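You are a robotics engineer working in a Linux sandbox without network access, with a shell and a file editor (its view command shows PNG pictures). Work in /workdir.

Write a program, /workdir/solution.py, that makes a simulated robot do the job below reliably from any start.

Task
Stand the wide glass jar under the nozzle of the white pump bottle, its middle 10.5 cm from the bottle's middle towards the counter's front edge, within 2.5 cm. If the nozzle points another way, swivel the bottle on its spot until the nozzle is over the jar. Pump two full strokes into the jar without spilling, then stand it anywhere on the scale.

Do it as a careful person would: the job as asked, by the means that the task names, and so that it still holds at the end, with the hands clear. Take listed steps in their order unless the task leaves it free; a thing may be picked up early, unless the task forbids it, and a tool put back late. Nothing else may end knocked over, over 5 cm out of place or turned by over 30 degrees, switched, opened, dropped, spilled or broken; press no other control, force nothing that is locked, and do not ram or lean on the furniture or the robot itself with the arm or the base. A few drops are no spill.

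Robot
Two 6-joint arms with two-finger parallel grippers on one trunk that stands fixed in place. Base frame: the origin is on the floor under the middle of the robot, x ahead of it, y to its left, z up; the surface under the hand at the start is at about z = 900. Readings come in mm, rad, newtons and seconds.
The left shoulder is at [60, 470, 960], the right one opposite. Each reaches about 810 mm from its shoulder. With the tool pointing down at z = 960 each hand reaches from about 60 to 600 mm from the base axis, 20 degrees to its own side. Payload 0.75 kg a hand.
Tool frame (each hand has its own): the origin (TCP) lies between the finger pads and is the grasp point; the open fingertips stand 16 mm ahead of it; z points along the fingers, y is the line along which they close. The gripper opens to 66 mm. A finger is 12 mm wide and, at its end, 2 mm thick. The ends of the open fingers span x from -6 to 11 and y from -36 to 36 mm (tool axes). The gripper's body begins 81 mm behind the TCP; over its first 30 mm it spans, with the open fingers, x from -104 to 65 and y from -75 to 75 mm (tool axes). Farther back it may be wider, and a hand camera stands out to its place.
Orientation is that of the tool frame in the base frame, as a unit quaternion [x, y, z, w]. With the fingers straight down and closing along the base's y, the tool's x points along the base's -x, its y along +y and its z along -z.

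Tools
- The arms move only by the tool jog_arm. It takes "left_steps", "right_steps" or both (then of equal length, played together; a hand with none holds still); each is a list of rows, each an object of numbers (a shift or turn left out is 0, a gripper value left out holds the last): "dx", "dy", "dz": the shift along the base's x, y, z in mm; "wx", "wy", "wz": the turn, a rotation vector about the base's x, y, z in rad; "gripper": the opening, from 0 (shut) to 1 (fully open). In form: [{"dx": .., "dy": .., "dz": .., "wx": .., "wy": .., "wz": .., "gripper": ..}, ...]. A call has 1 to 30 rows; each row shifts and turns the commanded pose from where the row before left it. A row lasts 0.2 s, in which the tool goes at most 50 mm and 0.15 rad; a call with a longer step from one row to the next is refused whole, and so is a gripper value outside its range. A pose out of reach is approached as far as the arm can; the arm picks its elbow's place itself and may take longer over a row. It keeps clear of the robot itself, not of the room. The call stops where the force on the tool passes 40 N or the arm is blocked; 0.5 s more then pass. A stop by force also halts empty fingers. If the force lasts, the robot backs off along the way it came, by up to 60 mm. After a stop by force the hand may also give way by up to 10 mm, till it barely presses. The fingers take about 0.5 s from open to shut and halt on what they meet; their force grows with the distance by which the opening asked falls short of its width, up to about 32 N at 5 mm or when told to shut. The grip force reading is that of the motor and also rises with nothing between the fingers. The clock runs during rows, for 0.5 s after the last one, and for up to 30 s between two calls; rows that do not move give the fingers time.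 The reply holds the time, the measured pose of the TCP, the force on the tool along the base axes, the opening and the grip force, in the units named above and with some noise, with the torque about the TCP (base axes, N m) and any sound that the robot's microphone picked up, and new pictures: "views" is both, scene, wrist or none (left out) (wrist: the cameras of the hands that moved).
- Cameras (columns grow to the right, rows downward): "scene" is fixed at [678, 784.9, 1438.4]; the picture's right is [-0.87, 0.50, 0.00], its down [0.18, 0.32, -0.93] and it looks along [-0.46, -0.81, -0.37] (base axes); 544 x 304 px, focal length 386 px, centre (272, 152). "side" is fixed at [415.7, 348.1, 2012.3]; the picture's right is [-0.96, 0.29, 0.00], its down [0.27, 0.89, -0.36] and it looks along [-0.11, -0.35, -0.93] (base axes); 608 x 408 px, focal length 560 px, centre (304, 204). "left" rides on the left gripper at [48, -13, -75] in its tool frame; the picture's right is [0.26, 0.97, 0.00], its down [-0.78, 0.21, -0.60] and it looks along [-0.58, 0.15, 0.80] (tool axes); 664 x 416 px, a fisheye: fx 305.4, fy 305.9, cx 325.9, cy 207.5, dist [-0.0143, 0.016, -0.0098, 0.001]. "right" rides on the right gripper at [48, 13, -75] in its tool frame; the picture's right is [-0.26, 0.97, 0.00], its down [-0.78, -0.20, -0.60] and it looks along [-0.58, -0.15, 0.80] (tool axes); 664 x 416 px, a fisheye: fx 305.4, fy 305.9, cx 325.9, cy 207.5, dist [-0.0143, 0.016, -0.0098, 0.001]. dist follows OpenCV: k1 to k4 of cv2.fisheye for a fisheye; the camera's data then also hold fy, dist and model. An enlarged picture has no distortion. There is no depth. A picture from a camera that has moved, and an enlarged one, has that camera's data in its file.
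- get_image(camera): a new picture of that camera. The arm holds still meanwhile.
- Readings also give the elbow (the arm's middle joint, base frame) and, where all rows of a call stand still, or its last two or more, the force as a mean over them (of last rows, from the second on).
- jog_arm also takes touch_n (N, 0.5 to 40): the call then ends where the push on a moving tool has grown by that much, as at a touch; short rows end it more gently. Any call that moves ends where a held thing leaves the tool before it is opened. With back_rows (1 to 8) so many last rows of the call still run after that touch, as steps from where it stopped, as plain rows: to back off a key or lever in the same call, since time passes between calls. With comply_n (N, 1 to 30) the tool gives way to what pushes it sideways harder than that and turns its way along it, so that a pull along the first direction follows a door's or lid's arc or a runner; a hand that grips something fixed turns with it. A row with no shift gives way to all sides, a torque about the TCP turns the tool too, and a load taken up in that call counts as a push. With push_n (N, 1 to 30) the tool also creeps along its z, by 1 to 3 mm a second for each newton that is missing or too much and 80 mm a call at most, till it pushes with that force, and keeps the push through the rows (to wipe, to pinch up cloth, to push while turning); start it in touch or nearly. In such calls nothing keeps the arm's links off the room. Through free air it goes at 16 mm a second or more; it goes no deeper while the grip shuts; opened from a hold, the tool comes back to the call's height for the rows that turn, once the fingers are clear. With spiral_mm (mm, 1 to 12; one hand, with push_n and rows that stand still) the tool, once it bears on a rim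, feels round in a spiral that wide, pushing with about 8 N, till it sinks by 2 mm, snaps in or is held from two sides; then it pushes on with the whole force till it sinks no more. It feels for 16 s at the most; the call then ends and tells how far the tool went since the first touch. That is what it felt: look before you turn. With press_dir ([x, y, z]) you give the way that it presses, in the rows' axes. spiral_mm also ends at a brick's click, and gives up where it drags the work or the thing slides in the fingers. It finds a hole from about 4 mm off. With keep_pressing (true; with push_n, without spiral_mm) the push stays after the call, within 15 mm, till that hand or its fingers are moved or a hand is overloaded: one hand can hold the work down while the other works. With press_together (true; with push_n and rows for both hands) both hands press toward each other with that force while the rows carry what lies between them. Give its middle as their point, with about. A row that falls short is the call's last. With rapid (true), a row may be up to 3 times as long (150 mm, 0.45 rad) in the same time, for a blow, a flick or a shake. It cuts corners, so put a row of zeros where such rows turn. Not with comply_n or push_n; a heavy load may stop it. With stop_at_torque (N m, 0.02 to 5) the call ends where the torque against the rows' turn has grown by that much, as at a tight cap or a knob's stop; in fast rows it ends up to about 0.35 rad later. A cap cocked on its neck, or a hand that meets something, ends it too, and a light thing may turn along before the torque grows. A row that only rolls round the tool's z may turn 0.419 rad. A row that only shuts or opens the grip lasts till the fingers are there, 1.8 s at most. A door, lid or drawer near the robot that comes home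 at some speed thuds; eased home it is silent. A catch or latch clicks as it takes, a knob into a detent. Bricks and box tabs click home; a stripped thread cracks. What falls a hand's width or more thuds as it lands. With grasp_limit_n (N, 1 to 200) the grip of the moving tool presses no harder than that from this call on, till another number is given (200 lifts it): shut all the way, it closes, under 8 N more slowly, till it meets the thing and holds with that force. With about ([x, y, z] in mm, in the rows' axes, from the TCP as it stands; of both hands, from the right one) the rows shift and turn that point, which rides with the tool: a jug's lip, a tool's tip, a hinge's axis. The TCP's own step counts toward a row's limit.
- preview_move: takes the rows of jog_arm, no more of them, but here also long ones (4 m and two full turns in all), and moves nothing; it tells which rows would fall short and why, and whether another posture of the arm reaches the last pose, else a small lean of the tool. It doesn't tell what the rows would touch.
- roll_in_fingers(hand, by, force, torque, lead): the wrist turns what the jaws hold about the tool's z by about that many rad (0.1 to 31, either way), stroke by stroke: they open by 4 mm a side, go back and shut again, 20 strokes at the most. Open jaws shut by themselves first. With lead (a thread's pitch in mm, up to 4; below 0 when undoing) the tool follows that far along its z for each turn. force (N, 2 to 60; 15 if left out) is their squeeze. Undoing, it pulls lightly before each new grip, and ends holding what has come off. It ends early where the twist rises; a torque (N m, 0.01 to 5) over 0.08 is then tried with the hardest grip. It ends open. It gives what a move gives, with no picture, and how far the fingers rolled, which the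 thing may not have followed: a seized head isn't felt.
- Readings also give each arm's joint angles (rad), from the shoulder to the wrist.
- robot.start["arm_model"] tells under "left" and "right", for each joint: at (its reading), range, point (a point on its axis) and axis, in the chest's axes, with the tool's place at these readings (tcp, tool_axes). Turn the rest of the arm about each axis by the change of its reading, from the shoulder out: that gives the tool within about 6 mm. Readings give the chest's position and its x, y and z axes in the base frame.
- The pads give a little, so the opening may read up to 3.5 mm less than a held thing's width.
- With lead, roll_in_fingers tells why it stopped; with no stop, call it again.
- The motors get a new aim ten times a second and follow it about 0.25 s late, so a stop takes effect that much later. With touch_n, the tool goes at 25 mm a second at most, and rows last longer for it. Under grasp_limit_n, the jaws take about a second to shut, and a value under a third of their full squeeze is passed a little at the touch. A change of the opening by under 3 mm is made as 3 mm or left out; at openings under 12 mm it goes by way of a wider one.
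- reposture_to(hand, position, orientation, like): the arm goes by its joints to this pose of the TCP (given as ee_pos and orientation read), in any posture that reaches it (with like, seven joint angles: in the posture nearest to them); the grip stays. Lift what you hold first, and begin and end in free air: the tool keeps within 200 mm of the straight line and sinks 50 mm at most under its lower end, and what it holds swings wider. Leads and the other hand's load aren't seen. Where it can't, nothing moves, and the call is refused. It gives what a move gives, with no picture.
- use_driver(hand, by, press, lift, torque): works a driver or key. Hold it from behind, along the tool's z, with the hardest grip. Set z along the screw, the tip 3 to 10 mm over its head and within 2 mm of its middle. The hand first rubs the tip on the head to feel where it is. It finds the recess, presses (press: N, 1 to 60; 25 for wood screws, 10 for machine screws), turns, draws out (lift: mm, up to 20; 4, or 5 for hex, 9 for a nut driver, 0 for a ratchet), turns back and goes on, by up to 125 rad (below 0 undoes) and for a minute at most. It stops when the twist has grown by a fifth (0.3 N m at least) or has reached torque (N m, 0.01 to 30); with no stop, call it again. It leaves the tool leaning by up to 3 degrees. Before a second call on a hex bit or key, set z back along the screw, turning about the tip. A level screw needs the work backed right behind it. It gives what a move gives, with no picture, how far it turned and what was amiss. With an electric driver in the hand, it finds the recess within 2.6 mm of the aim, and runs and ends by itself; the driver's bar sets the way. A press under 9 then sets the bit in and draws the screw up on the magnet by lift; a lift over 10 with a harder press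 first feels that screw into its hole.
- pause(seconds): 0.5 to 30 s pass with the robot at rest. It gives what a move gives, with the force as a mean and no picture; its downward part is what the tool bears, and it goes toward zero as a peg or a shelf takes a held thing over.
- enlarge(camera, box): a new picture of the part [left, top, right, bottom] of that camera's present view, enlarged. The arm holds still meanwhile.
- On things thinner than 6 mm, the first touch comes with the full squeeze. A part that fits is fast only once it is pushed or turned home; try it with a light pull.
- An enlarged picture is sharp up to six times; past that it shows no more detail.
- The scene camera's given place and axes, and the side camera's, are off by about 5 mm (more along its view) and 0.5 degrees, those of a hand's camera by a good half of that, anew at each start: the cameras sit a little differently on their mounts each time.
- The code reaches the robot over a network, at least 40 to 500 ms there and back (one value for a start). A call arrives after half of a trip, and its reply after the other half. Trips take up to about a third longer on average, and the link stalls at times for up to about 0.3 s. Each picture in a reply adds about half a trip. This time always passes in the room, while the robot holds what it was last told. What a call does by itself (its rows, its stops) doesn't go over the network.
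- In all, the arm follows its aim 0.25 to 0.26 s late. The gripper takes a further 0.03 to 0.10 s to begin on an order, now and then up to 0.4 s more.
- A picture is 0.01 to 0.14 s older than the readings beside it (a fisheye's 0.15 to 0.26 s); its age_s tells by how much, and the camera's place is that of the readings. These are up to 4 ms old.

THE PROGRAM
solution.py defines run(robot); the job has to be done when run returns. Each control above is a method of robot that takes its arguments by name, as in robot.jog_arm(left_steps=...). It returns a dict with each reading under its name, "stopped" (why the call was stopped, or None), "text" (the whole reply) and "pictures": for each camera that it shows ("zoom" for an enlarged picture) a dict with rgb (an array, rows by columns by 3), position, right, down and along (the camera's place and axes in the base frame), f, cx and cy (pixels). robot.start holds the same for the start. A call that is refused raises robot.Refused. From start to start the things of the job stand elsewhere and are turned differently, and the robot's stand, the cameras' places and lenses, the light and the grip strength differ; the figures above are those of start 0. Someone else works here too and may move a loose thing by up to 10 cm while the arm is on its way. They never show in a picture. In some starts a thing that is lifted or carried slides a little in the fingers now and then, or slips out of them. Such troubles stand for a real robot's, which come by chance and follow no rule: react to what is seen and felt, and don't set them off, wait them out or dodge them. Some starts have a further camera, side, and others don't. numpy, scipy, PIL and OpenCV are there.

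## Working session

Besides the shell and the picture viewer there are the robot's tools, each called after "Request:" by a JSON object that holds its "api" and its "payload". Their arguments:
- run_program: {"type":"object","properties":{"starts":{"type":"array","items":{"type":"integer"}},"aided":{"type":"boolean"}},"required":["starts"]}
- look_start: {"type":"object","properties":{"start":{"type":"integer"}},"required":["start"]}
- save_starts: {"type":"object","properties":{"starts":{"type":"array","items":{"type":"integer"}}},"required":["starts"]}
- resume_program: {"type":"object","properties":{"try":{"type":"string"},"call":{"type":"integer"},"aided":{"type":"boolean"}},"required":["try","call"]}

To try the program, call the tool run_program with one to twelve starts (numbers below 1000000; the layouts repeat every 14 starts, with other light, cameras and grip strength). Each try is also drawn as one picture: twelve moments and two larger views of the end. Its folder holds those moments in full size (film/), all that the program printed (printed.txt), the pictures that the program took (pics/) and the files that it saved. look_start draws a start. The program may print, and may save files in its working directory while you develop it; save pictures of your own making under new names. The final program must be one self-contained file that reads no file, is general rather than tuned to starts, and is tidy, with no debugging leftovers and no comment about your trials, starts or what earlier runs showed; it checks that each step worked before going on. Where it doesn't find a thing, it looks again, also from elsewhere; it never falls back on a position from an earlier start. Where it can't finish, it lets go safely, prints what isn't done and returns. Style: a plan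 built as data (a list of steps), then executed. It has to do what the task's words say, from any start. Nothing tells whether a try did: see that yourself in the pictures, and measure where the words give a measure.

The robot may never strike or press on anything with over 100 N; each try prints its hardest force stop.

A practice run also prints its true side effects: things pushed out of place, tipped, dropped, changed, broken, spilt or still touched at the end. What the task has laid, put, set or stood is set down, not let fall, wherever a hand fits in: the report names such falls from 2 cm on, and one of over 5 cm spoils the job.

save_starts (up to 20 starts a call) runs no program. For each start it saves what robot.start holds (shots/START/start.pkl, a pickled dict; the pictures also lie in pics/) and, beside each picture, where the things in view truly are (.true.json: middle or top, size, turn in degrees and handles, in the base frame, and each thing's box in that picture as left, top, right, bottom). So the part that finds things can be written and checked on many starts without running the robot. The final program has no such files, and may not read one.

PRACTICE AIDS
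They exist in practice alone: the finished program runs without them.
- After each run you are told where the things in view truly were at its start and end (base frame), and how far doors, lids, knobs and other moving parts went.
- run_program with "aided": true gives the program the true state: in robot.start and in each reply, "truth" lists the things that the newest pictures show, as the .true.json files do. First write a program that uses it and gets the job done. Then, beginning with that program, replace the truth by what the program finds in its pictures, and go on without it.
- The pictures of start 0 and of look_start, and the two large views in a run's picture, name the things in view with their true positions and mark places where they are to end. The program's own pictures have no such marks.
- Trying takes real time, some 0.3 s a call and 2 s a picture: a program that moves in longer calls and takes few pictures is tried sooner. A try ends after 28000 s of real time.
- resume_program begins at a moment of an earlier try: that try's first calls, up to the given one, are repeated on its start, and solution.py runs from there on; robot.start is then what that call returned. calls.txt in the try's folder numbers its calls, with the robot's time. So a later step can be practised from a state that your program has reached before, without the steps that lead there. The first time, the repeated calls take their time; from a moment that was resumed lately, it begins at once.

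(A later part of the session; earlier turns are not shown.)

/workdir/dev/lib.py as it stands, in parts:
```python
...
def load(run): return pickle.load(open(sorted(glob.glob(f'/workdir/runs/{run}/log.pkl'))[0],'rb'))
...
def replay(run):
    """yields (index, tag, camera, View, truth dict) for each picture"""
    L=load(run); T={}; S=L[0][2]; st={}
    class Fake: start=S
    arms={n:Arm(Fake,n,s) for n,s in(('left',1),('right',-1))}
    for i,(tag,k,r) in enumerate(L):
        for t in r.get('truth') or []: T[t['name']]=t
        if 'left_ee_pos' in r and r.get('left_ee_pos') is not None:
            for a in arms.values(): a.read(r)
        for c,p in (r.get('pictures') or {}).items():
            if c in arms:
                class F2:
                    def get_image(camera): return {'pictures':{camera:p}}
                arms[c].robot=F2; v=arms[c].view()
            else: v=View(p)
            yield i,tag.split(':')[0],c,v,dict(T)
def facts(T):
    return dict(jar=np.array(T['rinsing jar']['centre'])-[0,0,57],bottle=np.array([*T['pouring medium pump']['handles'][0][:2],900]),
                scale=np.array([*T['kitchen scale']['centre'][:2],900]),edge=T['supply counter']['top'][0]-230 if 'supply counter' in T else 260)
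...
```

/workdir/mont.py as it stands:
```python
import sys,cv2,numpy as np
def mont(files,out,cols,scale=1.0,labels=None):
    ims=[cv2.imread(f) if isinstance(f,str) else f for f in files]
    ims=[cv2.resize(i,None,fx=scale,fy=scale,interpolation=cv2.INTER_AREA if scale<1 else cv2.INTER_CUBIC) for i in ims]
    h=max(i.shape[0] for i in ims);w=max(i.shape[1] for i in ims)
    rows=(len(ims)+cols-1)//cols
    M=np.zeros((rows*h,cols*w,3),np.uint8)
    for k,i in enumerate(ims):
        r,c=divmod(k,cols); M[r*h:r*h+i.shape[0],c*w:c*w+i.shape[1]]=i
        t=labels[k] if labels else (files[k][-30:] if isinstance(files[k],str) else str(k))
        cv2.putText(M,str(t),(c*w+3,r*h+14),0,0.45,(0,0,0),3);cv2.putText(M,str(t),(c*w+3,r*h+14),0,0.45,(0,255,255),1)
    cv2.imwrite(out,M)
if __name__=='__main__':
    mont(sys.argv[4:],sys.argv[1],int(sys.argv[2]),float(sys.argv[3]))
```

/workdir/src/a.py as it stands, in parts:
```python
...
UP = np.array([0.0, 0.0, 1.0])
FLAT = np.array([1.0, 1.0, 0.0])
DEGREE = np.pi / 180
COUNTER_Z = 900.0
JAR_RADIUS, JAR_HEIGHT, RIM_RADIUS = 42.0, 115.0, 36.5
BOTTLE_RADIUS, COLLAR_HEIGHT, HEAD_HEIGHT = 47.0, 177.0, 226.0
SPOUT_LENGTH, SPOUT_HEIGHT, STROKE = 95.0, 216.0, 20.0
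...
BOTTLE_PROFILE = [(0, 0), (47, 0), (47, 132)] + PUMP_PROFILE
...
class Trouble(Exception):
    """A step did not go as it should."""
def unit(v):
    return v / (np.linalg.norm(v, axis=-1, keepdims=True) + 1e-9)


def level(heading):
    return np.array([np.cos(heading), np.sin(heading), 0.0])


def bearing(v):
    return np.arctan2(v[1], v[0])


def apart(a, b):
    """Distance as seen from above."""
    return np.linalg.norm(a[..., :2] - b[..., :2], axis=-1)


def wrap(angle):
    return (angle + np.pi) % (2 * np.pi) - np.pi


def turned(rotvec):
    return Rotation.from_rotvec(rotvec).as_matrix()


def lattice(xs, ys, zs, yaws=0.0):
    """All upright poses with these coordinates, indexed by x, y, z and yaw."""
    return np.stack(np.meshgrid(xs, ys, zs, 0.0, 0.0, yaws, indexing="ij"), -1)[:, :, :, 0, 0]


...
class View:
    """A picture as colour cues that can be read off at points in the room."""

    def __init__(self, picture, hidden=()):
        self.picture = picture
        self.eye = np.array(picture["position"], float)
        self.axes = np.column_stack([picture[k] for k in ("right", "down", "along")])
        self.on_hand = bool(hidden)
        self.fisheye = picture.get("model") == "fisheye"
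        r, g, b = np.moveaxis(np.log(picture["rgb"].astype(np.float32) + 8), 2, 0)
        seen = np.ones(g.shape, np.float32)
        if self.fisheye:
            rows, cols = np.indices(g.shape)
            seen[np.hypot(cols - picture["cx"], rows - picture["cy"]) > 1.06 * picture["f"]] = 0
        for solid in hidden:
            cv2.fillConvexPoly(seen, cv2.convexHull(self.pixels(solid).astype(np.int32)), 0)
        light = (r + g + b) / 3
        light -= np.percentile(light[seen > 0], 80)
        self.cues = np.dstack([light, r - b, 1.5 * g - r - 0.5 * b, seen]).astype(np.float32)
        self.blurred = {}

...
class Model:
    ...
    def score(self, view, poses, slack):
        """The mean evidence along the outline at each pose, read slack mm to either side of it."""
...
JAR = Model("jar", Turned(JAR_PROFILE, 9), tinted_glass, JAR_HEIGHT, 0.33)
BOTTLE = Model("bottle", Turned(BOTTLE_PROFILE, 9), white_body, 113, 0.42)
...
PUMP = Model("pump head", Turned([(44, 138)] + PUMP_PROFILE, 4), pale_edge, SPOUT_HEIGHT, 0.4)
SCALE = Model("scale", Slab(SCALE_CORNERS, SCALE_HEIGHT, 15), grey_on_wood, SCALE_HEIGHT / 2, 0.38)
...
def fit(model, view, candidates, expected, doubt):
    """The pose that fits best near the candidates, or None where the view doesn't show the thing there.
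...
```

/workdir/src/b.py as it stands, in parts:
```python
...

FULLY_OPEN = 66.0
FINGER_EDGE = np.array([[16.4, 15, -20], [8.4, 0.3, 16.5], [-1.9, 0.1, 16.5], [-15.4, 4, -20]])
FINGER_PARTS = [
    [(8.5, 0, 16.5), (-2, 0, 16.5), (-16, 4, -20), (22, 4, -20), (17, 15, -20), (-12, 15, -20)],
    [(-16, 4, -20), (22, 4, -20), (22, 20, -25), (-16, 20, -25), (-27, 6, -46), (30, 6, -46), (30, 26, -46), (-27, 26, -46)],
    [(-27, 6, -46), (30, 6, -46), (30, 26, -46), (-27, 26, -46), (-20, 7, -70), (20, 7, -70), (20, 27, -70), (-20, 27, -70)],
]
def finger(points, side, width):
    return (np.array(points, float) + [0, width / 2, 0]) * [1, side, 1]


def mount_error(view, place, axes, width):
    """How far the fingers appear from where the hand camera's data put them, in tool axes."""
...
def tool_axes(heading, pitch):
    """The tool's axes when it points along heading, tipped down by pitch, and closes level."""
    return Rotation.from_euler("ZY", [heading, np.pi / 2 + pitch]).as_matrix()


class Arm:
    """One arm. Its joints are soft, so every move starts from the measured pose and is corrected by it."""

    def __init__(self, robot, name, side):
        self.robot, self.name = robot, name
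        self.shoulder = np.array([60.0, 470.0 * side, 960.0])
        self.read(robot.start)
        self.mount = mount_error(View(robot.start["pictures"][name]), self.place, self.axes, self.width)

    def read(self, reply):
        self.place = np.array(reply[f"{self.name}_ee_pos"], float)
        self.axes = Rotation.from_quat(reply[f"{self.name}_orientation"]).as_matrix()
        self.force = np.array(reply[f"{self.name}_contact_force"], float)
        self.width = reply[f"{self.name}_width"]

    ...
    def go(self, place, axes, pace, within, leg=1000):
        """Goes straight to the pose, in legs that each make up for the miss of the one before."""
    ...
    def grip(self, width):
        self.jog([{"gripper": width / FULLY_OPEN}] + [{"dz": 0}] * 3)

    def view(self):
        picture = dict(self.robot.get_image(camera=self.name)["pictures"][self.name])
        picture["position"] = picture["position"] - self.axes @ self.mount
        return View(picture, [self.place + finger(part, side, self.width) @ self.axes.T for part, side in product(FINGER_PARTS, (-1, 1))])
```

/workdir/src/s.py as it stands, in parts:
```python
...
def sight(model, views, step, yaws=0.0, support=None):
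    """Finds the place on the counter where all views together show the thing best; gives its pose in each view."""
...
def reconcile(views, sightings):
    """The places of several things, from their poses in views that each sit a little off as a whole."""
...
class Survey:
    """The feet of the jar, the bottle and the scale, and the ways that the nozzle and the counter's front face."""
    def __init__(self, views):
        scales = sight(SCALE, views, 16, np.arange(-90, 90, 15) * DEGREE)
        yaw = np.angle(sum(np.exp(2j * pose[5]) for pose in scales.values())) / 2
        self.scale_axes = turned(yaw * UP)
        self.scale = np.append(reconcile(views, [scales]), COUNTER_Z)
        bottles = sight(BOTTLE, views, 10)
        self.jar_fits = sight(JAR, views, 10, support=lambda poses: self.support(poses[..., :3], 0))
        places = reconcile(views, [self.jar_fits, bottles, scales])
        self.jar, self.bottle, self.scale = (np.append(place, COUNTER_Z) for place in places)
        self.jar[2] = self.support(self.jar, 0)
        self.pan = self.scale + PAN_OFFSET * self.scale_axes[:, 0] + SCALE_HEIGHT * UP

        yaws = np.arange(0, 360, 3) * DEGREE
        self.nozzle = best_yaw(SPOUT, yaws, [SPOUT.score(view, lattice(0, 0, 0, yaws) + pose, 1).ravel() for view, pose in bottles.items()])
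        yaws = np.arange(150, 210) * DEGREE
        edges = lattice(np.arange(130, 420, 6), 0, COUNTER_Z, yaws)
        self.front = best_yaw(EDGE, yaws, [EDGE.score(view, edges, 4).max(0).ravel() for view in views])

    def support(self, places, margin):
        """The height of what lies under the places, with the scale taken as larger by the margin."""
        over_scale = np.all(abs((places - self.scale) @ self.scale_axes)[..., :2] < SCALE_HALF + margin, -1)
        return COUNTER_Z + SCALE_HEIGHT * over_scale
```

```bash
cd /workdir; python3 - <<'E'
import re
a=open('src/a.py').read()
a=a.replace('''    def __init__(self, picture, hidden=()):
        self.picture = picture
''','''    def __init__(self, camera, picture, hidden=()):
        self.camera, self.picture = camera, picture
''')
open('src/a.py','w').write(a)
b=open('src/b.py').read()
b=b.replace('mount_error(View(robot.start["pictures"][name])','mount_error(View(name, robot.start["pictures"][name])')
b=b.replace('''        return View(picture, [self.place + finger(part, side, self.width) @ self.axes.T for part, side in product(FINGER_PARTS, (-1, 1))])
''','''        fingers = [finger(part, side, self.width) for part, side in product(FINGER_PARTS, (-1, 1))]
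        return View(self.name, picture, [self.place + part @ self.axes.T for part in fingers])

    def stretch(self, place, axes):
        """How far the wrist is from the shoulder at this pose of the tool."""
        return np.linalg.norm(place - WRIST_TO_TOOL * axes[:, 2] - self.shoulder)

    def look_out(self, focus):
        """Draws the open hand back and up, to where its camera overlooks the focus."""
        heading = bearing(focus - self.shoulder)
        reach = np.clip(apart(focus, self.shoulder) - 280, 200, 370)
        place, axes = self.shoulder + reach * level(heading) + 300 * UP, tool_axes(heading, 66 * DEGREE)
        if np.linalg.norm(place - self.place) > 40:
            self.go(place, axes, 35, 40)
        if self.width < FULLY_OPEN - 5:
            self.grip(FULLY_OPEN)
''')
b=b.replace('''FULLY_OPEN = 66.0
''','''FULLY_OPEN, WRIST_TO_TOOL, EASY_STRETCH = 66.0, 200.0, 575.0
HAND_BOXES = np.array([
    [(-16, -32, -20), (16, 32, 16)], [(-27, -46, -72), (30, 46, -20)], [(-20, -75, -97), (30, 75, -72)],
    [(30, -38, -100), (65, 38, -65)], [(-113, -26, -137), (-45, 26, -96)], [(-45, -45, -200), (45, 45, -97)],
])
''')
b=b.replace('''class Arm:''','''def clearance(place, axes, obstacles):
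    """The least distance from the hand to the obstacles' points."""
    local = ((obstacles - place) @ axes)[:, None]
    return np.linalg.norm(local - np.clip(local, HAND_BOXES[:, 0], HAND_BOXES[:, 1]), axis=-1).min()


class Arm:''')
b=b.replace('self.robot, self.name = robot, name','self.robot, self.name, self.side = robot, name, side')
open('src/b.py','w').write(b)
s=open('src/s.py').read()
s=s.replace('''        self.jar_fits = sight(JAR, views, 10, support=lambda poses: self.support(poses[..., :3], 0))
        places = reconcile(views, [self.jar_fits, bottles, scales])
''','''        jars = sight(JAR, views, 10, support=lambda poses: self.support(poses[..., :3], 0))
        self.sightings = {JAR: jars, BOTTLE: bottles, SCALE: scales}
        places = reconcile(views, list(self.sightings.values()))
''')
s+='''
    def bottle_points(self):
        """Points on the bottle and its spout, for the hand to keep clear of."""
        rings = [(BOTTLE_RADIUS, z) for z in (100, 116)] + BOTTLE_PROFILE[2:]
        body = [r * level(a) + z * UP for (r, z), a in product(rings, np.arange(0, 360, 15) * DEGREE)]
        spout = [r * level(self.nozzle) + (SPOUT_HEIGHT + z) * UP for r, z in product(np.linspace(20, SPOUT_LENGTH + 4, 9), (4, -12))]
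        return self.bottle + np.array(body + spout)

    def confirm(self, model, views):
        """Makes sure that new pictures from the same cameras show the thing where it was."""
        poses = {view.camera: pose for view, pose in self.sightings[model].items()}
        if not any(model.score(view, poses[view.camera], 2) >= model.enough for view in views if view.camera in poses):
            raise Trouble(f"the {model.name} is not where it was")
'''
open('src/s.py','w').write(s)
l=open('dev/lib.py').read().replace('v=View(p)','v=View(c,p)'); open('dev/lib.py','w').write(l)
E
cat > src/d.py <<'E'


def look_closely(arm, model, expected, wide, doubt):
    """The thing's pose in the hand's own camera, which shares the errors of the arm's readings."""
    steps = np.arange(-wide, wide + 1, 5)
    candidates = lattice(steps, steps, np.arange(-15, 16, 5)) + expected
    pose = fit(model, arm.view(), candidates, expected * [1, 1, 1, 0, 0, 0], doubt)
    if pose is None or np.linalg.norm((pose - expected)[:3]) > wide + 6:
        raise Trouble(f"the {model.name} is not where it was")
    return pose


# ---------------------------------------------------------------- carrying the jar

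PINCH_OPENING, PINCH_CANT, HELD_WIDTH = 40.0, 14 * DEGREE, (2.0, 10.0)
LIFT, BERTH = 15.0, 145.0


class Pinch:
    """The jar is wider than the jaws, so it is held by its rim: on the given side, with one finger inside."""

    def __init__(self, arm, side, pitch):
        self.arm, self.side, self.pitch = arm, side, pitch

    def pose(self, foot, lean=np.eye(3), up=0, back=0):
        shoulder = self.arm.shoulder
        heading = bearing(foot - shoulder) + self.side * np.arcsin(RIM_RADIUS / apart(foot, shoulder))
        ahead = level(heading)
        place = foot + JAR_HEIGHT * UP + lean @ (self.side * RIM_RADIUS * np.cross(UP, ahead) + 4 * UP - 5 * ahead)
        return place + up * UP - back * ahead, lean @ turned(self.side * PINCH_CANT * ahead) @ tool_axes(heading, self.pitch)

    def awkwardness(self, feet, obstacles):
        """Grows as the hand nears the obstacles, the arm straightens, or the hand leaves the side that faces the robot."""
        poses = [self.pose(foot, up=up, back=back) for foot in feet for up, back in ((0, 0), (40, 0), (50, 70))]
        tight = max(22 - min(clearance(*pose, obstacles) for pose in poses), 0)
        stretch = max(self.arm.stretch(*self.pose(foot, up=LIFT)) for foot in feet)
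        outer = self.side == self.arm.side
        return 8 * tight + stretch + 4 * max(stretch - EASY_STRETCH, 0) + 20 * outer - 4 * self.pitch / DEGREE

    def holds(self):
        return HELD_WIDTH[0] < self.arm.width < HELD_WIDTH[1]

    def take(self, foot):
        """Closes in on the jar by the hand's camera and grips it; gives its foot and lean as the arm's readings have them."""
        arm, doubt = self.arm, [50, 50, 12, 5 * DEGREE, 5 * DEGREE, 0]
        arm.go(*self.pose(foot, up=60, back=min(125, apart(foot, arm.shoulder) - 290)), 30, 10)
        arm.grip(PINCH_OPENING)
        jar = look_closely(arm, JAR, np.append(foot, np.zeros(3)), 30, doubt)
        arm.go(*self.pose(jar[:3], turned(jar[3:]), up=35, back=10), 15, 10)
        jar = look_closely(arm, JAR, jar, 15, doubt)
        arm.go(*self.pose(jar[:3], turned(jar[3:])), 6, 2.5, leg=20)
        look_closely(arm, JAR, jar, 15, doubt)
        arm.grip(0)
        if not self.holds():
            raise Trouble("the fingers missed the jar's rim")
        return jar[:3], turned(jar[3:])

    def set_down(self, height):
        """Lowers the hand to the height at which the jar should stand, and on until it sinks no more."""
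        arm = self.arm
        arm.shift((height - arm.place[2] - 6) * UP, 4)
        for _ in range(8):
            before = arm.place[2]
            arm.shift(-6 * UP, 3)
            if before - arm.place[2] < 2:
                break
        arm.shift(8 * UP, 8)

    def let_go(self):
        arm = self.arm
        arm.grip(PINCH_OPENING)
        arm.go(arm.place + 40 * UP, arm.axes, 8, 8)
        arm.shift(30 * UP - 80 * unit(arm.axes[:, 2] * FLAT), 20)


def way_round(bottle, start, goal):
    """Places from start to goal that give the bottle a wide berth in between."""
    angles = bearing(start - bottle) + np.array([0, wrap(bearing(goal - bottle) - bearing(start - bottle))])
    shares = np.linspace(0, 1, int(apart(start, goal) / 60) + 2)[1:-1]
    radii = np.interp(shares, [0, 1], [apart(start, bottle), apart(goal, bottle)]).clip(BERTH)
    return [bottle + r * level(a) for r, a in zip(radii, np.interp(shares, [0, 1], angles))] + [goal]


def carry(job, goal):
    scene = job.scene
    pinches = [Pinch(*choice) for choice in product(job.arms, (-1, 1), (45 * DEGREE, 40 * DEGREE))]
    pinch = min(pinches, key=lambda pinch: pinch.awkwardness((scene.jar, goal), scene.bottle_points()))
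    arm, way = pinch.arm, way_round(scene.bottle, scene.jar, goal)
    height = scene.support(np.array([scene.jar] + way), JAR_RADIUS + 20).max() + LIFT
    try:
        foot, lean = pinch.take(scene.jar)
        bias, hand_over_jar = foot - scene.jar, arm.place - scene.jar
        try:
            arm.go(arm.place + LIFT * UP, arm.axes, 6, 5)
            for place in way:
                arm.go(*pinch.pose(place * FLAT + height * UP + bias, lean), 12, 5 if place is goal else 15)
        finally:
            if pinch.holds():
                pinch.set_down(scene.support(arm.place - hand_over_jar, 0) + hand_over_jar[2])
    finally:
        pinch.let_go()
    job.focus = (goal + scene.bottle) / 2


# ---------------------------------------------------------------- working the pump

PRESS_PITCH, PRESS_OPENING, PRESS_STAGE, FIRM_PRESS = 18 * DEGREE, 8.0, 10.0, 34.0


def stroke(arm, touch, ahead):
    """Presses the head down from above the height of touch and lets it up again; gives how deep it went.

    The soft arm has to be sent far beyond the head. Part of each stage swings about the shoulder,
    the more the harder the hand is pulled sideways, so that the bottle is not dragged.
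    """
    top, axes, across = arm.place, arm.axes, np.cross(UP, ahead)
    shifted, swung, depths = np.zeros(3), np.zeros(3), []
    try:
        for _ in range(20):
            share = np.clip(arm.force @ ahead / 15, 0, 1)
            stage = PRESS_STAGE if np.linalg.norm(arm.force) < FIRM_PRESS - 4 else PRESS_STAGE / 2
            lever = top + shifted - arm.shoulder
            swing = share * stage / (lever @ ahead) * across
            shift = np.cross(swing, lever) - (1 - share) * stage * UP
            arm.shift(shift, 5, swing)
            shifted, swung = shifted + shift, swung + swing
            depths.append(touch - arm.place[2])
            stalled = len(depths) > 2 and depths[-1] - depths[-3] < 1.5 and depths[-1] > STROKE - 6
            firm = np.linalg.norm(arm.force) > FIRM_PRESS and depths[-1] > STROKE
            if stalled or firm or depths[-1] > STROKE + 12:
                break
        arm.shift(-shifted, 8, -swung)
    except Trouble as trouble:
        print(trouble)
    arm.go(arm.place * FLAT + top[2] * UP, axes, 8, 6)
    return max(depths, default=0)


def pump(job):
    scene = job.scene
    arm = min(job.arms, key=lambda arm: apart(arm.shoulder, scene.bottle))
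    heading = bearing(scene.bottle - arm.shoulder)
    ahead, across, axes = level(heading), level(heading + np.pi / 2), tool_axes(heading, PRESS_PITCH)
    on_head = (HEAD_HEIGHT + 13) * UP - 6 * ahead
    head = np.append(scene.bottle, np.zeros(3))
    arm.grip(PRESS_OPENING)
    try:
        for up, back, pace, wide, doubt in ((-5, 150, 25, 30, 12), (22, 60, 10, 15, 5), (18, 0, 10, 15, 5)):
            arm.go(head[:3] + on_head + up * UP - back * ahead, axes, pace, 8)
            head = look_closely(arm, PUMP, head, wide, [doubt] * 3 + [3 * DEGREE, 3 * DEGREE, 0])
        touch = head[:3] + on_head
        while job.strokes < STROKES:
            for _ in range(2):
                if abs((touch - arm.place) @ across) > 2:
                    arm.shift((touch - arm.place) @ across * across, 5)
            views = job.views(but=arm.name)
            scene.confirm(JAR, views)
            scene.confirm(BOTTLE, views)
            depth = stroke(arm, touch[2], ahead)
            if abs(depth - STROKE) > 7:
                raise Trouble(f"the hand sank by {depth:.0f} mm, which is not a full stroke")
            job.strokes += 1
            job.robot.pause(seconds=1.5)
    finally:
        arm.shift(40 * UP - 110 * ahead, 20)


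def swivel(job):
    raise Trouble("no swivel yet")


# ---------------------------------------------------------------- the job

JAR_FROM_BOTTLE, STROKES = 103.0, 2
MIDDLE = np.array([430.0, 0.0, COUNTER_Z])
OTHER_FOCI = [MIDDLE + shift for shift in ([0, 0, 0], [-60, -200, 0], [-60, 200, 0], [130, 0, 0])]


class Job:
    def __init__(self, robot):
        self.robot, self.arms = robot, [Arm(robot, "left", 1), Arm(robot, "right", -1)]
        self.fixed_cameras = [name for name in ("scene", "side") if name in robot.start["pictures"]]
        self.focus, self.scene, self.strokes = MIDDLE, None, 0

    def views(self, but=None):
        fixed = [View(name, self.robot.get_image(camera=name)["pictures"][name]) for name in self.fixed_cameras]
        return fixed + [arm.view() for arm in self.arms if arm.name != but]

    def survey(self):
        """Takes the hands clear and finds everything afresh, from other places too if need be."""
        for focus in [self.focus] + OTHER_FOCI:
            try:
                for arm in self.arms:
                    arm.look_out(focus)
                self.scene = Survey(self.views())
                return True
            except Trouble as trouble:
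                print(f"Looking again: {trouble}.")
        return False

    def filling_place(self):
        return self.scene.bottle + JAR_FROM_BOTTLE * level(self.scene.front)

    def is_pumped(self):
        return self.strokes >= STROKES

    def jar_is_placed(self):
        return self.is_pumped() or apart(self.scene.jar, self.filling_place()) < 13

    def nozzle_is_over_jar(self):
        return self.is_pumped() or apart(self.scene.jar, self.scene.bottle + SPOUT_LENGTH * level(self.scene.nozzle)) < 25

    def jar_is_on_scale(self):
        return apart(self.scene.jar, self.scene.pan) < 30 and self.is_pumped()


Step = namedtuple("Step", "name do is_done tries")
PLAN = [
    Step("stand the jar in front of the bottle", lambda job: carry(job, job.filling_place()), Job.jar_is_placed, 9),
    Step("swivel the nozzle over the jar", swivel, Job.nozzle_is_over_jar, 8),
    Step("pump two full strokes", pump, Job.is_pumped, 4),
    Step("stand the jar on the scale", lambda job: carry(job, job.scene.pan), Job.jar_is_on_scale, 9),
]


def run(robot):
    """Looks, does the first step of the plan that isn't done, and looks again."""
    job, tried, undone = Job(robot), [], PLAN
    while job.survey():
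        undone = [step for step in PLAN if not step.is_done(job)]
        if not undone or tried.count(undone[0]) == undone[0].tries:
            break
        tried.append(undone[0])
        print(f"Next: {undone[0].name}.")
        try:
            undone[0].do(job)
        except (Trouble, robot.Refused) as trouble:
            print(f"That did not work: {trouble}.")
    print(f"Not done: {'; '.join(step.name for step in undone)}." if undone else "The job is done.")
E
cat > dev/harness.py <<'E'


# ======== dev harness ========
import pickle as _pickle
np.set_printoptions(suppress=True,precision=1,linewidth=200)
class Spy:
    def __init__(s,robot):
        s._r=robot; s.start=robot.start; s.Refused=robot.Refused; s.log=[('start',{},robot.start)]; s.tag=''; s.T={}
        s._truth(robot.start)
    def _truth(s,r):
        for t in r.get('truth') or []: s.T[t['name']]=t
    def __getattr__(s,n):
        f=getattr(s._r,n)
        def call(**k):
            r=f(**k); s.log.append((s.tag+':'+n,k,r)); s._truth(r); return r
        return call
    def save(s): _pickle.dump(s.log,open('log.pkl','wb'))
    def jar(s): return np.array(s.T['rinsing jar']['centre'])-[0,0,57]
    def tilt(s): return s.T['rinsing jar'].get('tilt')
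    def bottle(s): return np.array([*s.T['pouring medium pump']['handles'][0][:2],900])
    def nozzle(s): P=s.T['pouring medium pump']; return np.degrees(bearing(np.array(P['centre'])-P['handles'][0]))%360
    def pan(s): return np.array(s.T['kitchen scale pan']['top'])
R=None; OUT=[]; _print=print
def note(*a): OUT.append(' '.join(str(x) for x in a))
def print(*a): note(*a)
def _wrap(owner,name,after=None,tag=None):
    f=owner[name] if isinstance(owner,dict) else getattr(owner,name)
    def g(*a,**k):
        old=R.tag; n=len(R.log)
        if tag: R.tag=tag
        try: r=f(*a,**k)
        finally: R.tag=old
        if after and R.T: after(r,n,*a,**k)
        return r
    if isinstance(owner,dict): owner[name]=g
    else: setattr(owner,name,g)
def _survey(r,n,job):
    if not r: return
    S=job.scene; note(f'  survey#{len(R.log)} jar',R.jar(),'tilt',R.tilt(),'bottle',R.bottle()[:2],'J-B true',(R.jar()-R.bottle())[:2],'seen',(S.jar-S.bottle)[:2],'J-pan true',(R.jar()-R.pan())[:2],'seen',(S.jar-S.pan)[:2],'nozzle %.0f/%.0f front %.0f'%(np.degrees(S.nozzle),R.nozzle(),np.degrees(S.front)),[len(f) for f in S.sightings.values()])
def _fit(p,n,model,view,c,e,d):
    if R.tag not in('survey',):
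        t=R.jar() if model is JAR else R.bottle()
        note(f'    fit#{len(R.log)}',model.name,'None' if p is None else f'{model.score(view,p,1):.2f} err {p[:3]-t} lean {np.degrees(p[3:5])} moved {(p-e)[:3]}')
def _stroke(r,n,arm,touch,ahead):
    rows=[]
    for t,k,x in R.log[n:]:
        P=[q for q in x.get('truth') or [] if q['name']=='pouring medium pump']; F=np.array(x[arm.name+'_contact_force'])
        rows.append(f"{touch-x[arm.name+'_ee_pos'][2]:.1f}/{P[0]['now'] if P else '?'}/{np.linalg.norm(F):.0f}")
    note('    stroke %.1f:'%r,' '.join(rows),'bottle',R.bottle()[:2])
_wrap(Job,'survey',_survey,'survey'); _wrap(globals(),'fit',_fit); _wrap(globals(),'stroke',_stroke,'stroke')
_wrap(Pinch,'take',lambda r,n,p,f:note('    took',p.arm.name,p.side,round(p.pitch/DEGREE),'w',p.arm.width,R.jar(),R.tilt(),'hand-jar',p.arm.place-R.jar()),'take')
def _down(r,n,p,h):
    hs=[]
    for t,k,x in R.log[:n][::-1]:
        if t.startswith('take'): break
        hs+=[f"{q['foot_top_z'][0]-900:.0f}/{q['tilt']}" for q in x.get('truth') or [] if q['name']=='rinsing jar']
    note('    down',' '.join(hs[::-1]),'z',np.array([x[p.arm.name+'_ee_pos'][2]-h for t,k,x in R.log[n:]]),R.jar(),R.tilt(),'w',p.arm.width)
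_wrap(Pinch,'set_down',_down,'down'); _wrap(Pinch,'let_go',None,'letgo')
_run=run
def run(robot):
    global R
    R=Spy(robot)
    try: (globals().get('_main') or _run)(R)
    finally:
        R.save(); open('notes.txt','w').write('\n'.join(OUT)+'\n'); _print(OUT[-1])
E
cat > mk.sh <<'E'
#!/bin/bash
cd /workdir; cat src/a.py src/s.py src/b.py src/d.py "$@" > solution.py; python3 -m pyflakes solution.py 2>/dev/null; python3 -c "import ast;ast.parse(open('solution.py').read())"; wc -l solution.py
E
chmod +x mk.sh; ./mk.sh dev/harness.py
cat > dev/t13.py <<'E'
import os; os.environ['SRC']='a,s,b,d'
from lib import *
class A(Arm):
    def __init__(s,n,side): s.name,s.side=n,side; s.shoulder=np.array([60,470.*side,960])
class Sc(Survey):
    def __init__(s): pass
arms=[A('left',1),A('right',-1)]
for n in range(14):
    T={t['name']:t for t in json.load(open(f'shots/{n}/pics/000_side.true.json'))['things']}; F=facts(T)
    S=Sc(); S.bottle=F['bottle']; S.nozzle=np.pi; goal=S.bottle-[103,0,0]; pan=F['scale']+[18,0,18]; line=f'{n:2d}'
    for a,b in((F['jar'],goal),(goal+[10,8,0],goal),(goal,pan),((goal+pan)/2*FLAT+900*UP,pan)):
        P=[Pinch(*c) for c in product(arms,(-1,1),(45*DEGREE,40*DEGREE))]; p=min(P,key=lambda p:p.awkwardness((a,b),S.bottle_points()))
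        line+=f' | {p.arm.name:5s}{p.side:2d} {p.pitch/DEGREE:.0f} clear {min(clearance(*p.pose(f,up=u,back=k),S.bottle_points()) for f in(a,b) for u,k in((0,0),(40,0),(50,70))):3.0f} str {max(p.arm.stretch(*p.pose(f,up=15)) for f in(a,b)):.0f}'
    print(line)
print(np.array(way_round(S.bottle,F['jar'],goal)),np.array(way_round(S.bottle,goal,pan)))
E
python3 dev/t13.py
```

```text
782 solution.py
 0 | right 1 40 clear  18 str 466 | left -1 40 clear  17 str 485 | left -1 40 clear  18 str 485 | left -1 45 clear 101 str 409
 1 | right 1 40 clear  18 str 493 | left -1 40 clear  17 str 457 | left -1 40 clear  19 str 457 | left -1 45 clear  87 str 396
 2 | right 1 40 clear  18 str 497 | left -1 40 clear  16 str 463 | left -1 40 clear  19 str 463 | left -1 45 clear  90 str 400
 3 | right 1 40 clear  18 str 494 | left -1 40 clear  16 str 476 | left -1 40 clear  19 str 476 | left -1 45 clear  90 str 411
 4 | right 1 40 clear  18 str 519 | left -1 40 clear  16 str 470 | left -1 40 clear  19 str 469 | left -1 45 clear  96 str 398
 5 | right 1 40 clear  18 str 490 | left -1 40 clear  17 str 463 | left -1 40 clear  19 str 463 | left -1 45 clear  90 str 400
 6 | left -1 40 clear  19 str 515 | left -1 40 clear  16 str 437 | left -1 40 clear  19 str 436 | left -1 45 clear  89 str 375
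 7 | right 1 40 clear  18 str 501 | left -1 40 clear  16 str 451 | left -1 40 clear  19 str 451 | left -1 45 clear  96 str 379
 8 | right 1 40 clear  18 str 495 | left -1 40 clear  16 str 474 | left -1 40 clear  19 str 474 | left -1 45 clear  90 str 410
 9 | right 1 40 clear  19 str 518 | left -1 40 clear  16 str 498 | left -1 40 clear  19 str 497 | left -1 45 clear  85 str 435
10 | right 1 40 clear  18 str 507 | left -1 40 clear  16 str 442 | left -1 40 clear  19 str 442 | left -1 45 clear  88 str 380
11 | left -1 40 clear  19 str 527 | left -1 40 clear  16 str 499 | left -1 40 clear  19 str 498 | left -1 45 clear 100 str 419
12 | right 1 40 clear  18 str 491 | left -1 40 clear  16 str 471 | left -1 40 clear  19 str 471 | left -1 45 clear  88 str 408
13 | right 1 40 clear  18 str 488 | left -1 40 clear  17 str 466 | left -1 40 clear  18 str 466 | left -1 45 clear  81 str 409
[[ 327.  -107.2  900. ]
 [ 347.2  -53.4  900. ]
 [ 379.2  -12.   900. ]
 [ 419.    15.   900. ]] [[380.8  47.9 900. ]
 [371.2  89.3 900. ]
 [366.9 142.3 900. ]
 [380.  200.  918. ]]
```

```bash
cd /workdir; sed -i 's/tight = max(22 - /tight = max(13 - /' src/d.py; python3 dev/t13.py | head -14; ./mk.sh dev/harness.py
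```

```text
 0 | right 1 45 clear  16 str 482 | left -1 45 clear  14 str 501 | left -1 45 clear  16 str 501 | left -1 45 clear 101 str 409
 1 | right 1 45 clear  16 str 509 | left -1 45 clear  14 str 474 | left -1 45 clear  16 str 473 | left -1 45 clear  87 str 396
 2 | right 1 45 clear  16 str 513 | left -1 45 clear  14 str 479 | left -1 45 clear  16 str 479 | left -1 45 clear  90 str 400
 3 | right 1 45 clear  16 str 510 | left -1 45 clear  14 str 492 | left -1 45 clear  16 str 492 | left -1 45 clear  90 str 411
 4 | right 1 45 clear  16 str 535 | left -1 45 clear  14 str 486 | left -1 45 clear  16 str 486 | left -1 45 clear  96 str 398
 5 | right 1 45 clear  16 str 507 | left -1 45 clear  14 str 479 | left -1 45 clear  16 str 479 | left -1 45 clear  90 str 400
 6 | left -1 45 clear  16 str 531 | left -1 45 clear  14 str 454 | left -1 45 clear  16 str 453 | left -1 45 clear  89 str 375
 7 | right 1 45 clear  16 str 517 | left -1 45 clear  14 str 467 | left -1 45 clear  16 str 467 | left -1 45 clear  96 str 379
 8 | right 1 45 clear  16 str 511 | left -1 45 clear  14 str 490 | left -1 45 clear  16 str 490 | left -1 45 clear  90 str 410
 9 | right 1 45 clear  16 str 534 | left -1 45 clear  14 str 514 | left -1 45 clear  16 str 513 | left -1 45 clear  85 str 435
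10 | right 1 45 clear  16 str 523 | left -1 45 clear  14 str 459 | left -1 45 clear  16 str 458 | left -1 45 clear  88 str 380
11 | left -1 45 clear  16 str 543 | left -1 45 clear  13 str 515 | left -1 45 clear  16 str 514 | left -1 45 clear 100 str 419
12 | right 1 45 clear  16 str 507 | left -1 45 clear  14 str 487 | left -1 45 clear  16 str 487 | left -1 45 clear  88 str 408
13 | right 1 45 clear  16 str 504 | left -1 45 clear  14 str 482 | left -1 45 clear  16 str 482 | left -1 45 clear  81 str 409
782 solution.py
```

Request:
{"api": "run_program", "payload": {"starts": [14,23,25], "aided": true}}

```text
start 14: the program ran to its end; ended at 408 s after 308 calls; force stops 0; side effects: none; picture: runs/012_start14/film.png
truly, at the start (base frame, mm): rinsing jar middle [291.0, -170.0, 957.0], turned -90.0 degrees; supply counter top [490.0, 0.0, 900.0], turned -90.0 degrees; pouring medium pump middle [503.0, -13.0, 1114.0], slid to -0.0 (shut 0.0, open 20.0); kitchen scale pan top [349.0, 200.0, 918.0], turned -90.0 degrees; lid middle [400.0, 451.0, 1041.0], turned -98.0 degrees; lid middle [390.0, 356.0, 1041.0], turned -67.0 degrees; lid middle [421.0, 576.0, 1041.0], turned -94.0 degrees; large paint bottle middle [400.0, 451.0, 974.0], turned -98.0 degrees; large paint bottle middle [390.0, 356.0, 974.0], turned -67.0 degrees; large paint bottle middle [421.0, 576.0, 974.0], turned -94.0 degrees; painting rag middle [531.0, -561.0, 901.0], its own corners [[360.0, -419.0, 902.0], [389.0, -721.0, 902.0], [692.0, -697.0, 901.0], [663.0, -396.0, 901.0]], 100% lying open; kitchen scale middle [331.0, 200.0, 909.0], turned -90.0 degrees; art brush middle [635.0, -319.0, 1026.0], turned -72.0 degrees; art brush middle [645.0, -312.0,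 1026.0], turned -40.0 degrees; kitchen scale tare button middle [245.0, 145.0, 919.0], slid to -0.0 (shut 0.0, open 2.0); art brush middle [643.0, -285.0, 1024.0], turned 5.0 degrees
truly, at the end (base frame, mm): rinsing jar middle [356.0, 195.0, 975.0], turned -109.0 degrees; supply counter top [490.0, 0.0, 900.0], turned -90.0 degrees; pouring medium pump middle [503.0, -13.0, 1115.0], slid to -0.0 (shut 0.0, open 20.0); kitchen scale pan top [349.0, 200.0, 918.0], turned -90.0 degrees; lid middle [390.0, 356.0, 1041.0], turned -67.0 degrees; lid middle [400.0, 451.0, 1041.0], turned -98.0 degrees; large paint bottle middle [390.0, 356.0, 974.0], turned -67.0 degrees; kitchen scale tare button middle [245.0, 145.0, 919.0], slid to -0.0 (shut 0.0, open 2.0); kitchen scale middle [331.0, 200.0, 909.0], turned -90.0 degrees; large paint bottle middle [400.0, 451.0, 974.0], turned -98.0 degrees; lid middle [421.0, 576.0, 1041.0], turned -94.0 degrees; pouring medium bottle middle [520.0, -13.0, 991.0], turned -90.0 degrees
truly, parts that move: pouring medium pump slides from 0 (shut) to 20 (open) mm: -0 at the start, -0 to 20 on the way, -0 at the end; kitchen scale tare button slides from 0 (shut) to 2 (open) mm: -0 at the start, -0 to -0 on the way, -0 at the end
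The job is done.

start 23: the program ran to its end; ended at 290 s after 184 calls; force stops 0; side effects: none; picture: runs/012_start23/film.png
truly, at the start (base frame, mm): rinsing jar middle [387.0, -163.0, 957.0], turned -175.0 degrees; supply counter top [540.0, 0.0, 900.0], turned -90.0 degrees; pouring medium pump middle [558.0, 15.0, 1114.0], slid to -0.0 (shut 0.0, open 20.0); kitchen scale pan top [418.0, 207.0, 918.0], turned -90.0 degrees; lid middle [468.0, 458.0, 1041.0], turned -98.0 degrees; lid middle [459.0, 363.0, 1041.0], turned -67.0 degrees; lid middle [490.0, 584.0, 1041.0], turned -94.0 degrees; large paint bottle middle [468.0, 458.0, 974.0], turned -98.0 degrees; large paint bottle middle [459.0, 363.0, 974.0], turned -67.0 degrees; large paint bottle middle [490.0, 584.0, 974.0], turned -94.0 degrees; kitchen scale middle [400.0, 207.0, 909.0], turned -90.0 degrees; painting rag middle [581.0, -561.0, 901.0], its own corners [[410.0, -419.0, 902.0], [439.0, -721.0, 902.0], [742.0, -697.0, 901.0], [713.0, -396.0, 901.0]], 100% lying open; kitchen scale tare button middle [314.0, 152.0, 919.0], slid to -0.0 (shut 0.0, open 2.0); art brush middle [685.0, -319.0, 1026.0], turned -72.0 degrees; art brush middle [695.0, -312.0, 1026.0], turned -40.0 degrees
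truly, at the end (base frame, mm): rinsing jar middle [411.0, 213.0, 975.0], turned -159.0 degrees; supply counter top [540.0, 0.0, 900.0], turned -90.0 degrees; pouring medium pump middle [558.0, 15.0, 1115.0], slid to -0.0 (shut 0.0, open 20.0); kitchen scale pan top [418.0, 207.0, 918.0], turned -90.0 degrees; lid middle [459.0, 363.0, 1041.0], turned -67.0 degrees; lid middle [468.0, 458.0, 1041.0], turned -98.0 degrees; large paint bottle middle [459.0, 363.0, 974.0], turned -67.0 degrees; kitchen scale tare button middle [314.0, 152.0, 919.0], slid to -0.0 (shut 0.0, open 2.0); kitchen scale middle [400.0, 207.0, 909.0], turned -90.0 degrees; large paint bottle middle [468.0, 458.0, 974.0], turned -98.0 degrees; lid middle [490.0, 584.0, 1041.0], turned -94.0 degrees
truly, parts that move: pouring medium pump slides from 0 (shut) to 20 (open) mm: -0 at the start, -0 to 20 on the way, -0 at the end; kitchen scale tare button slides from 0 (shut) to 2 (open) mm: -0 at the start, -0 to -0 on the way, -0 at the end
The job is done.

start 25: the program ran to its end; ended at 190 s after 122 calls; force stops 0; side effects: none; picture: runs/012_start25/film.png
truly, at the start (base frame, mm): rinsing jar middle [360.0, -103.0, 957.0], turned -90.0 degrees; supply counter top [540.0, 50.0, 900.0], turned -90.0 degrees; pouring medium pump middle [576.0, 31.0, 1114.0], slid to -0.0 (shut 0.0, open 20.0); kitchen scale pan top [418.0, 267.0, 918.0], turned -90.0 degrees; lid middle [459.0, 423.0, 1041.0], turned -67.0 degrees; lid middle [468.0, 518.0, 1041.0], turned -98.0 degrees; large paint bottle middle [459.0, 423.0, 974.0], turned -67.0 degrees; large paint bottle middle [468.0, 518.0, 974.0], turned -98.0 degrees; lid middle [490.0, 643.0, 1041.0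], turned -94.0 degrees; large paint bottle middle [490.0, 643.0, 974.0], turned -94.0 degrees; kitchen scale middle [400.0, 267.0, 909.0], turned -90.0 degrees; kitchen scale tare button middle [314.0, 212.0, 919.0], slid to -0.0 (shut 0.0, open 2.0); painting rag middle [581.0, -511.0, 901.0], its own corners [[410.0, -369.0, 902.0], [439.0, -671.0, 902.0], [742.0, -647.0, 901.0], [713.0, -346.0, 901.0]], 100% lying open; art brush middle [685.0, -269.0, 1026.0], turned -72.0 degrees
truly, at the end (base frame, mm): rinsing jar middle [415.0, 264.0, 975.0], turned -59.0 degrees; supply counter top [540.0, 50.0, 900.0], turned -90.0 degrees; pouring medium pump middle [576.0, 31.0, 1115.0], slid to -0.0 (shut 0.0, open 20.0); kitchen scale pan top [418.0, 267.0, 918.0], turned -90.0 degrees; lid middle [459.0, 423.0, 1041.0], turned -67.0 degrees; lid middle [468.0, 518.0, 1041.0], turned -98.0 degrees; kitchen scale tare button middle [314.0, 212.0, 919.0], slid to -0.0 (shut 0.0, open 2.0); large paint bottle middle [459.0, 423.0, 974.0], turned -67.0 degrees; kitchen scale middle [400.0, 267.0, 909.0], turned -90.0 degrees; large paint bottle middle [468.0, 518.0, 974.0], turned -98.0 degrees; lid middle [490.0, 643.0, 1041.0], turned -94.0 degrees
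truly, parts that move: pouring medium pump slides from 0 (shut) to 20 (open) mm: -0 at the start, -0 to 20 on the way, -0 at the end; kitchen scale tare button slides from 0 (shut) to 2 (open) mm: -0 at the start, -0 to -0 on the way, -0 at the end; top supply chest drawer slides from 0 (shut) to 475 (open) mm: 0 at the start, 0 to 0 on the way, 0 at the end
The job is done.
```

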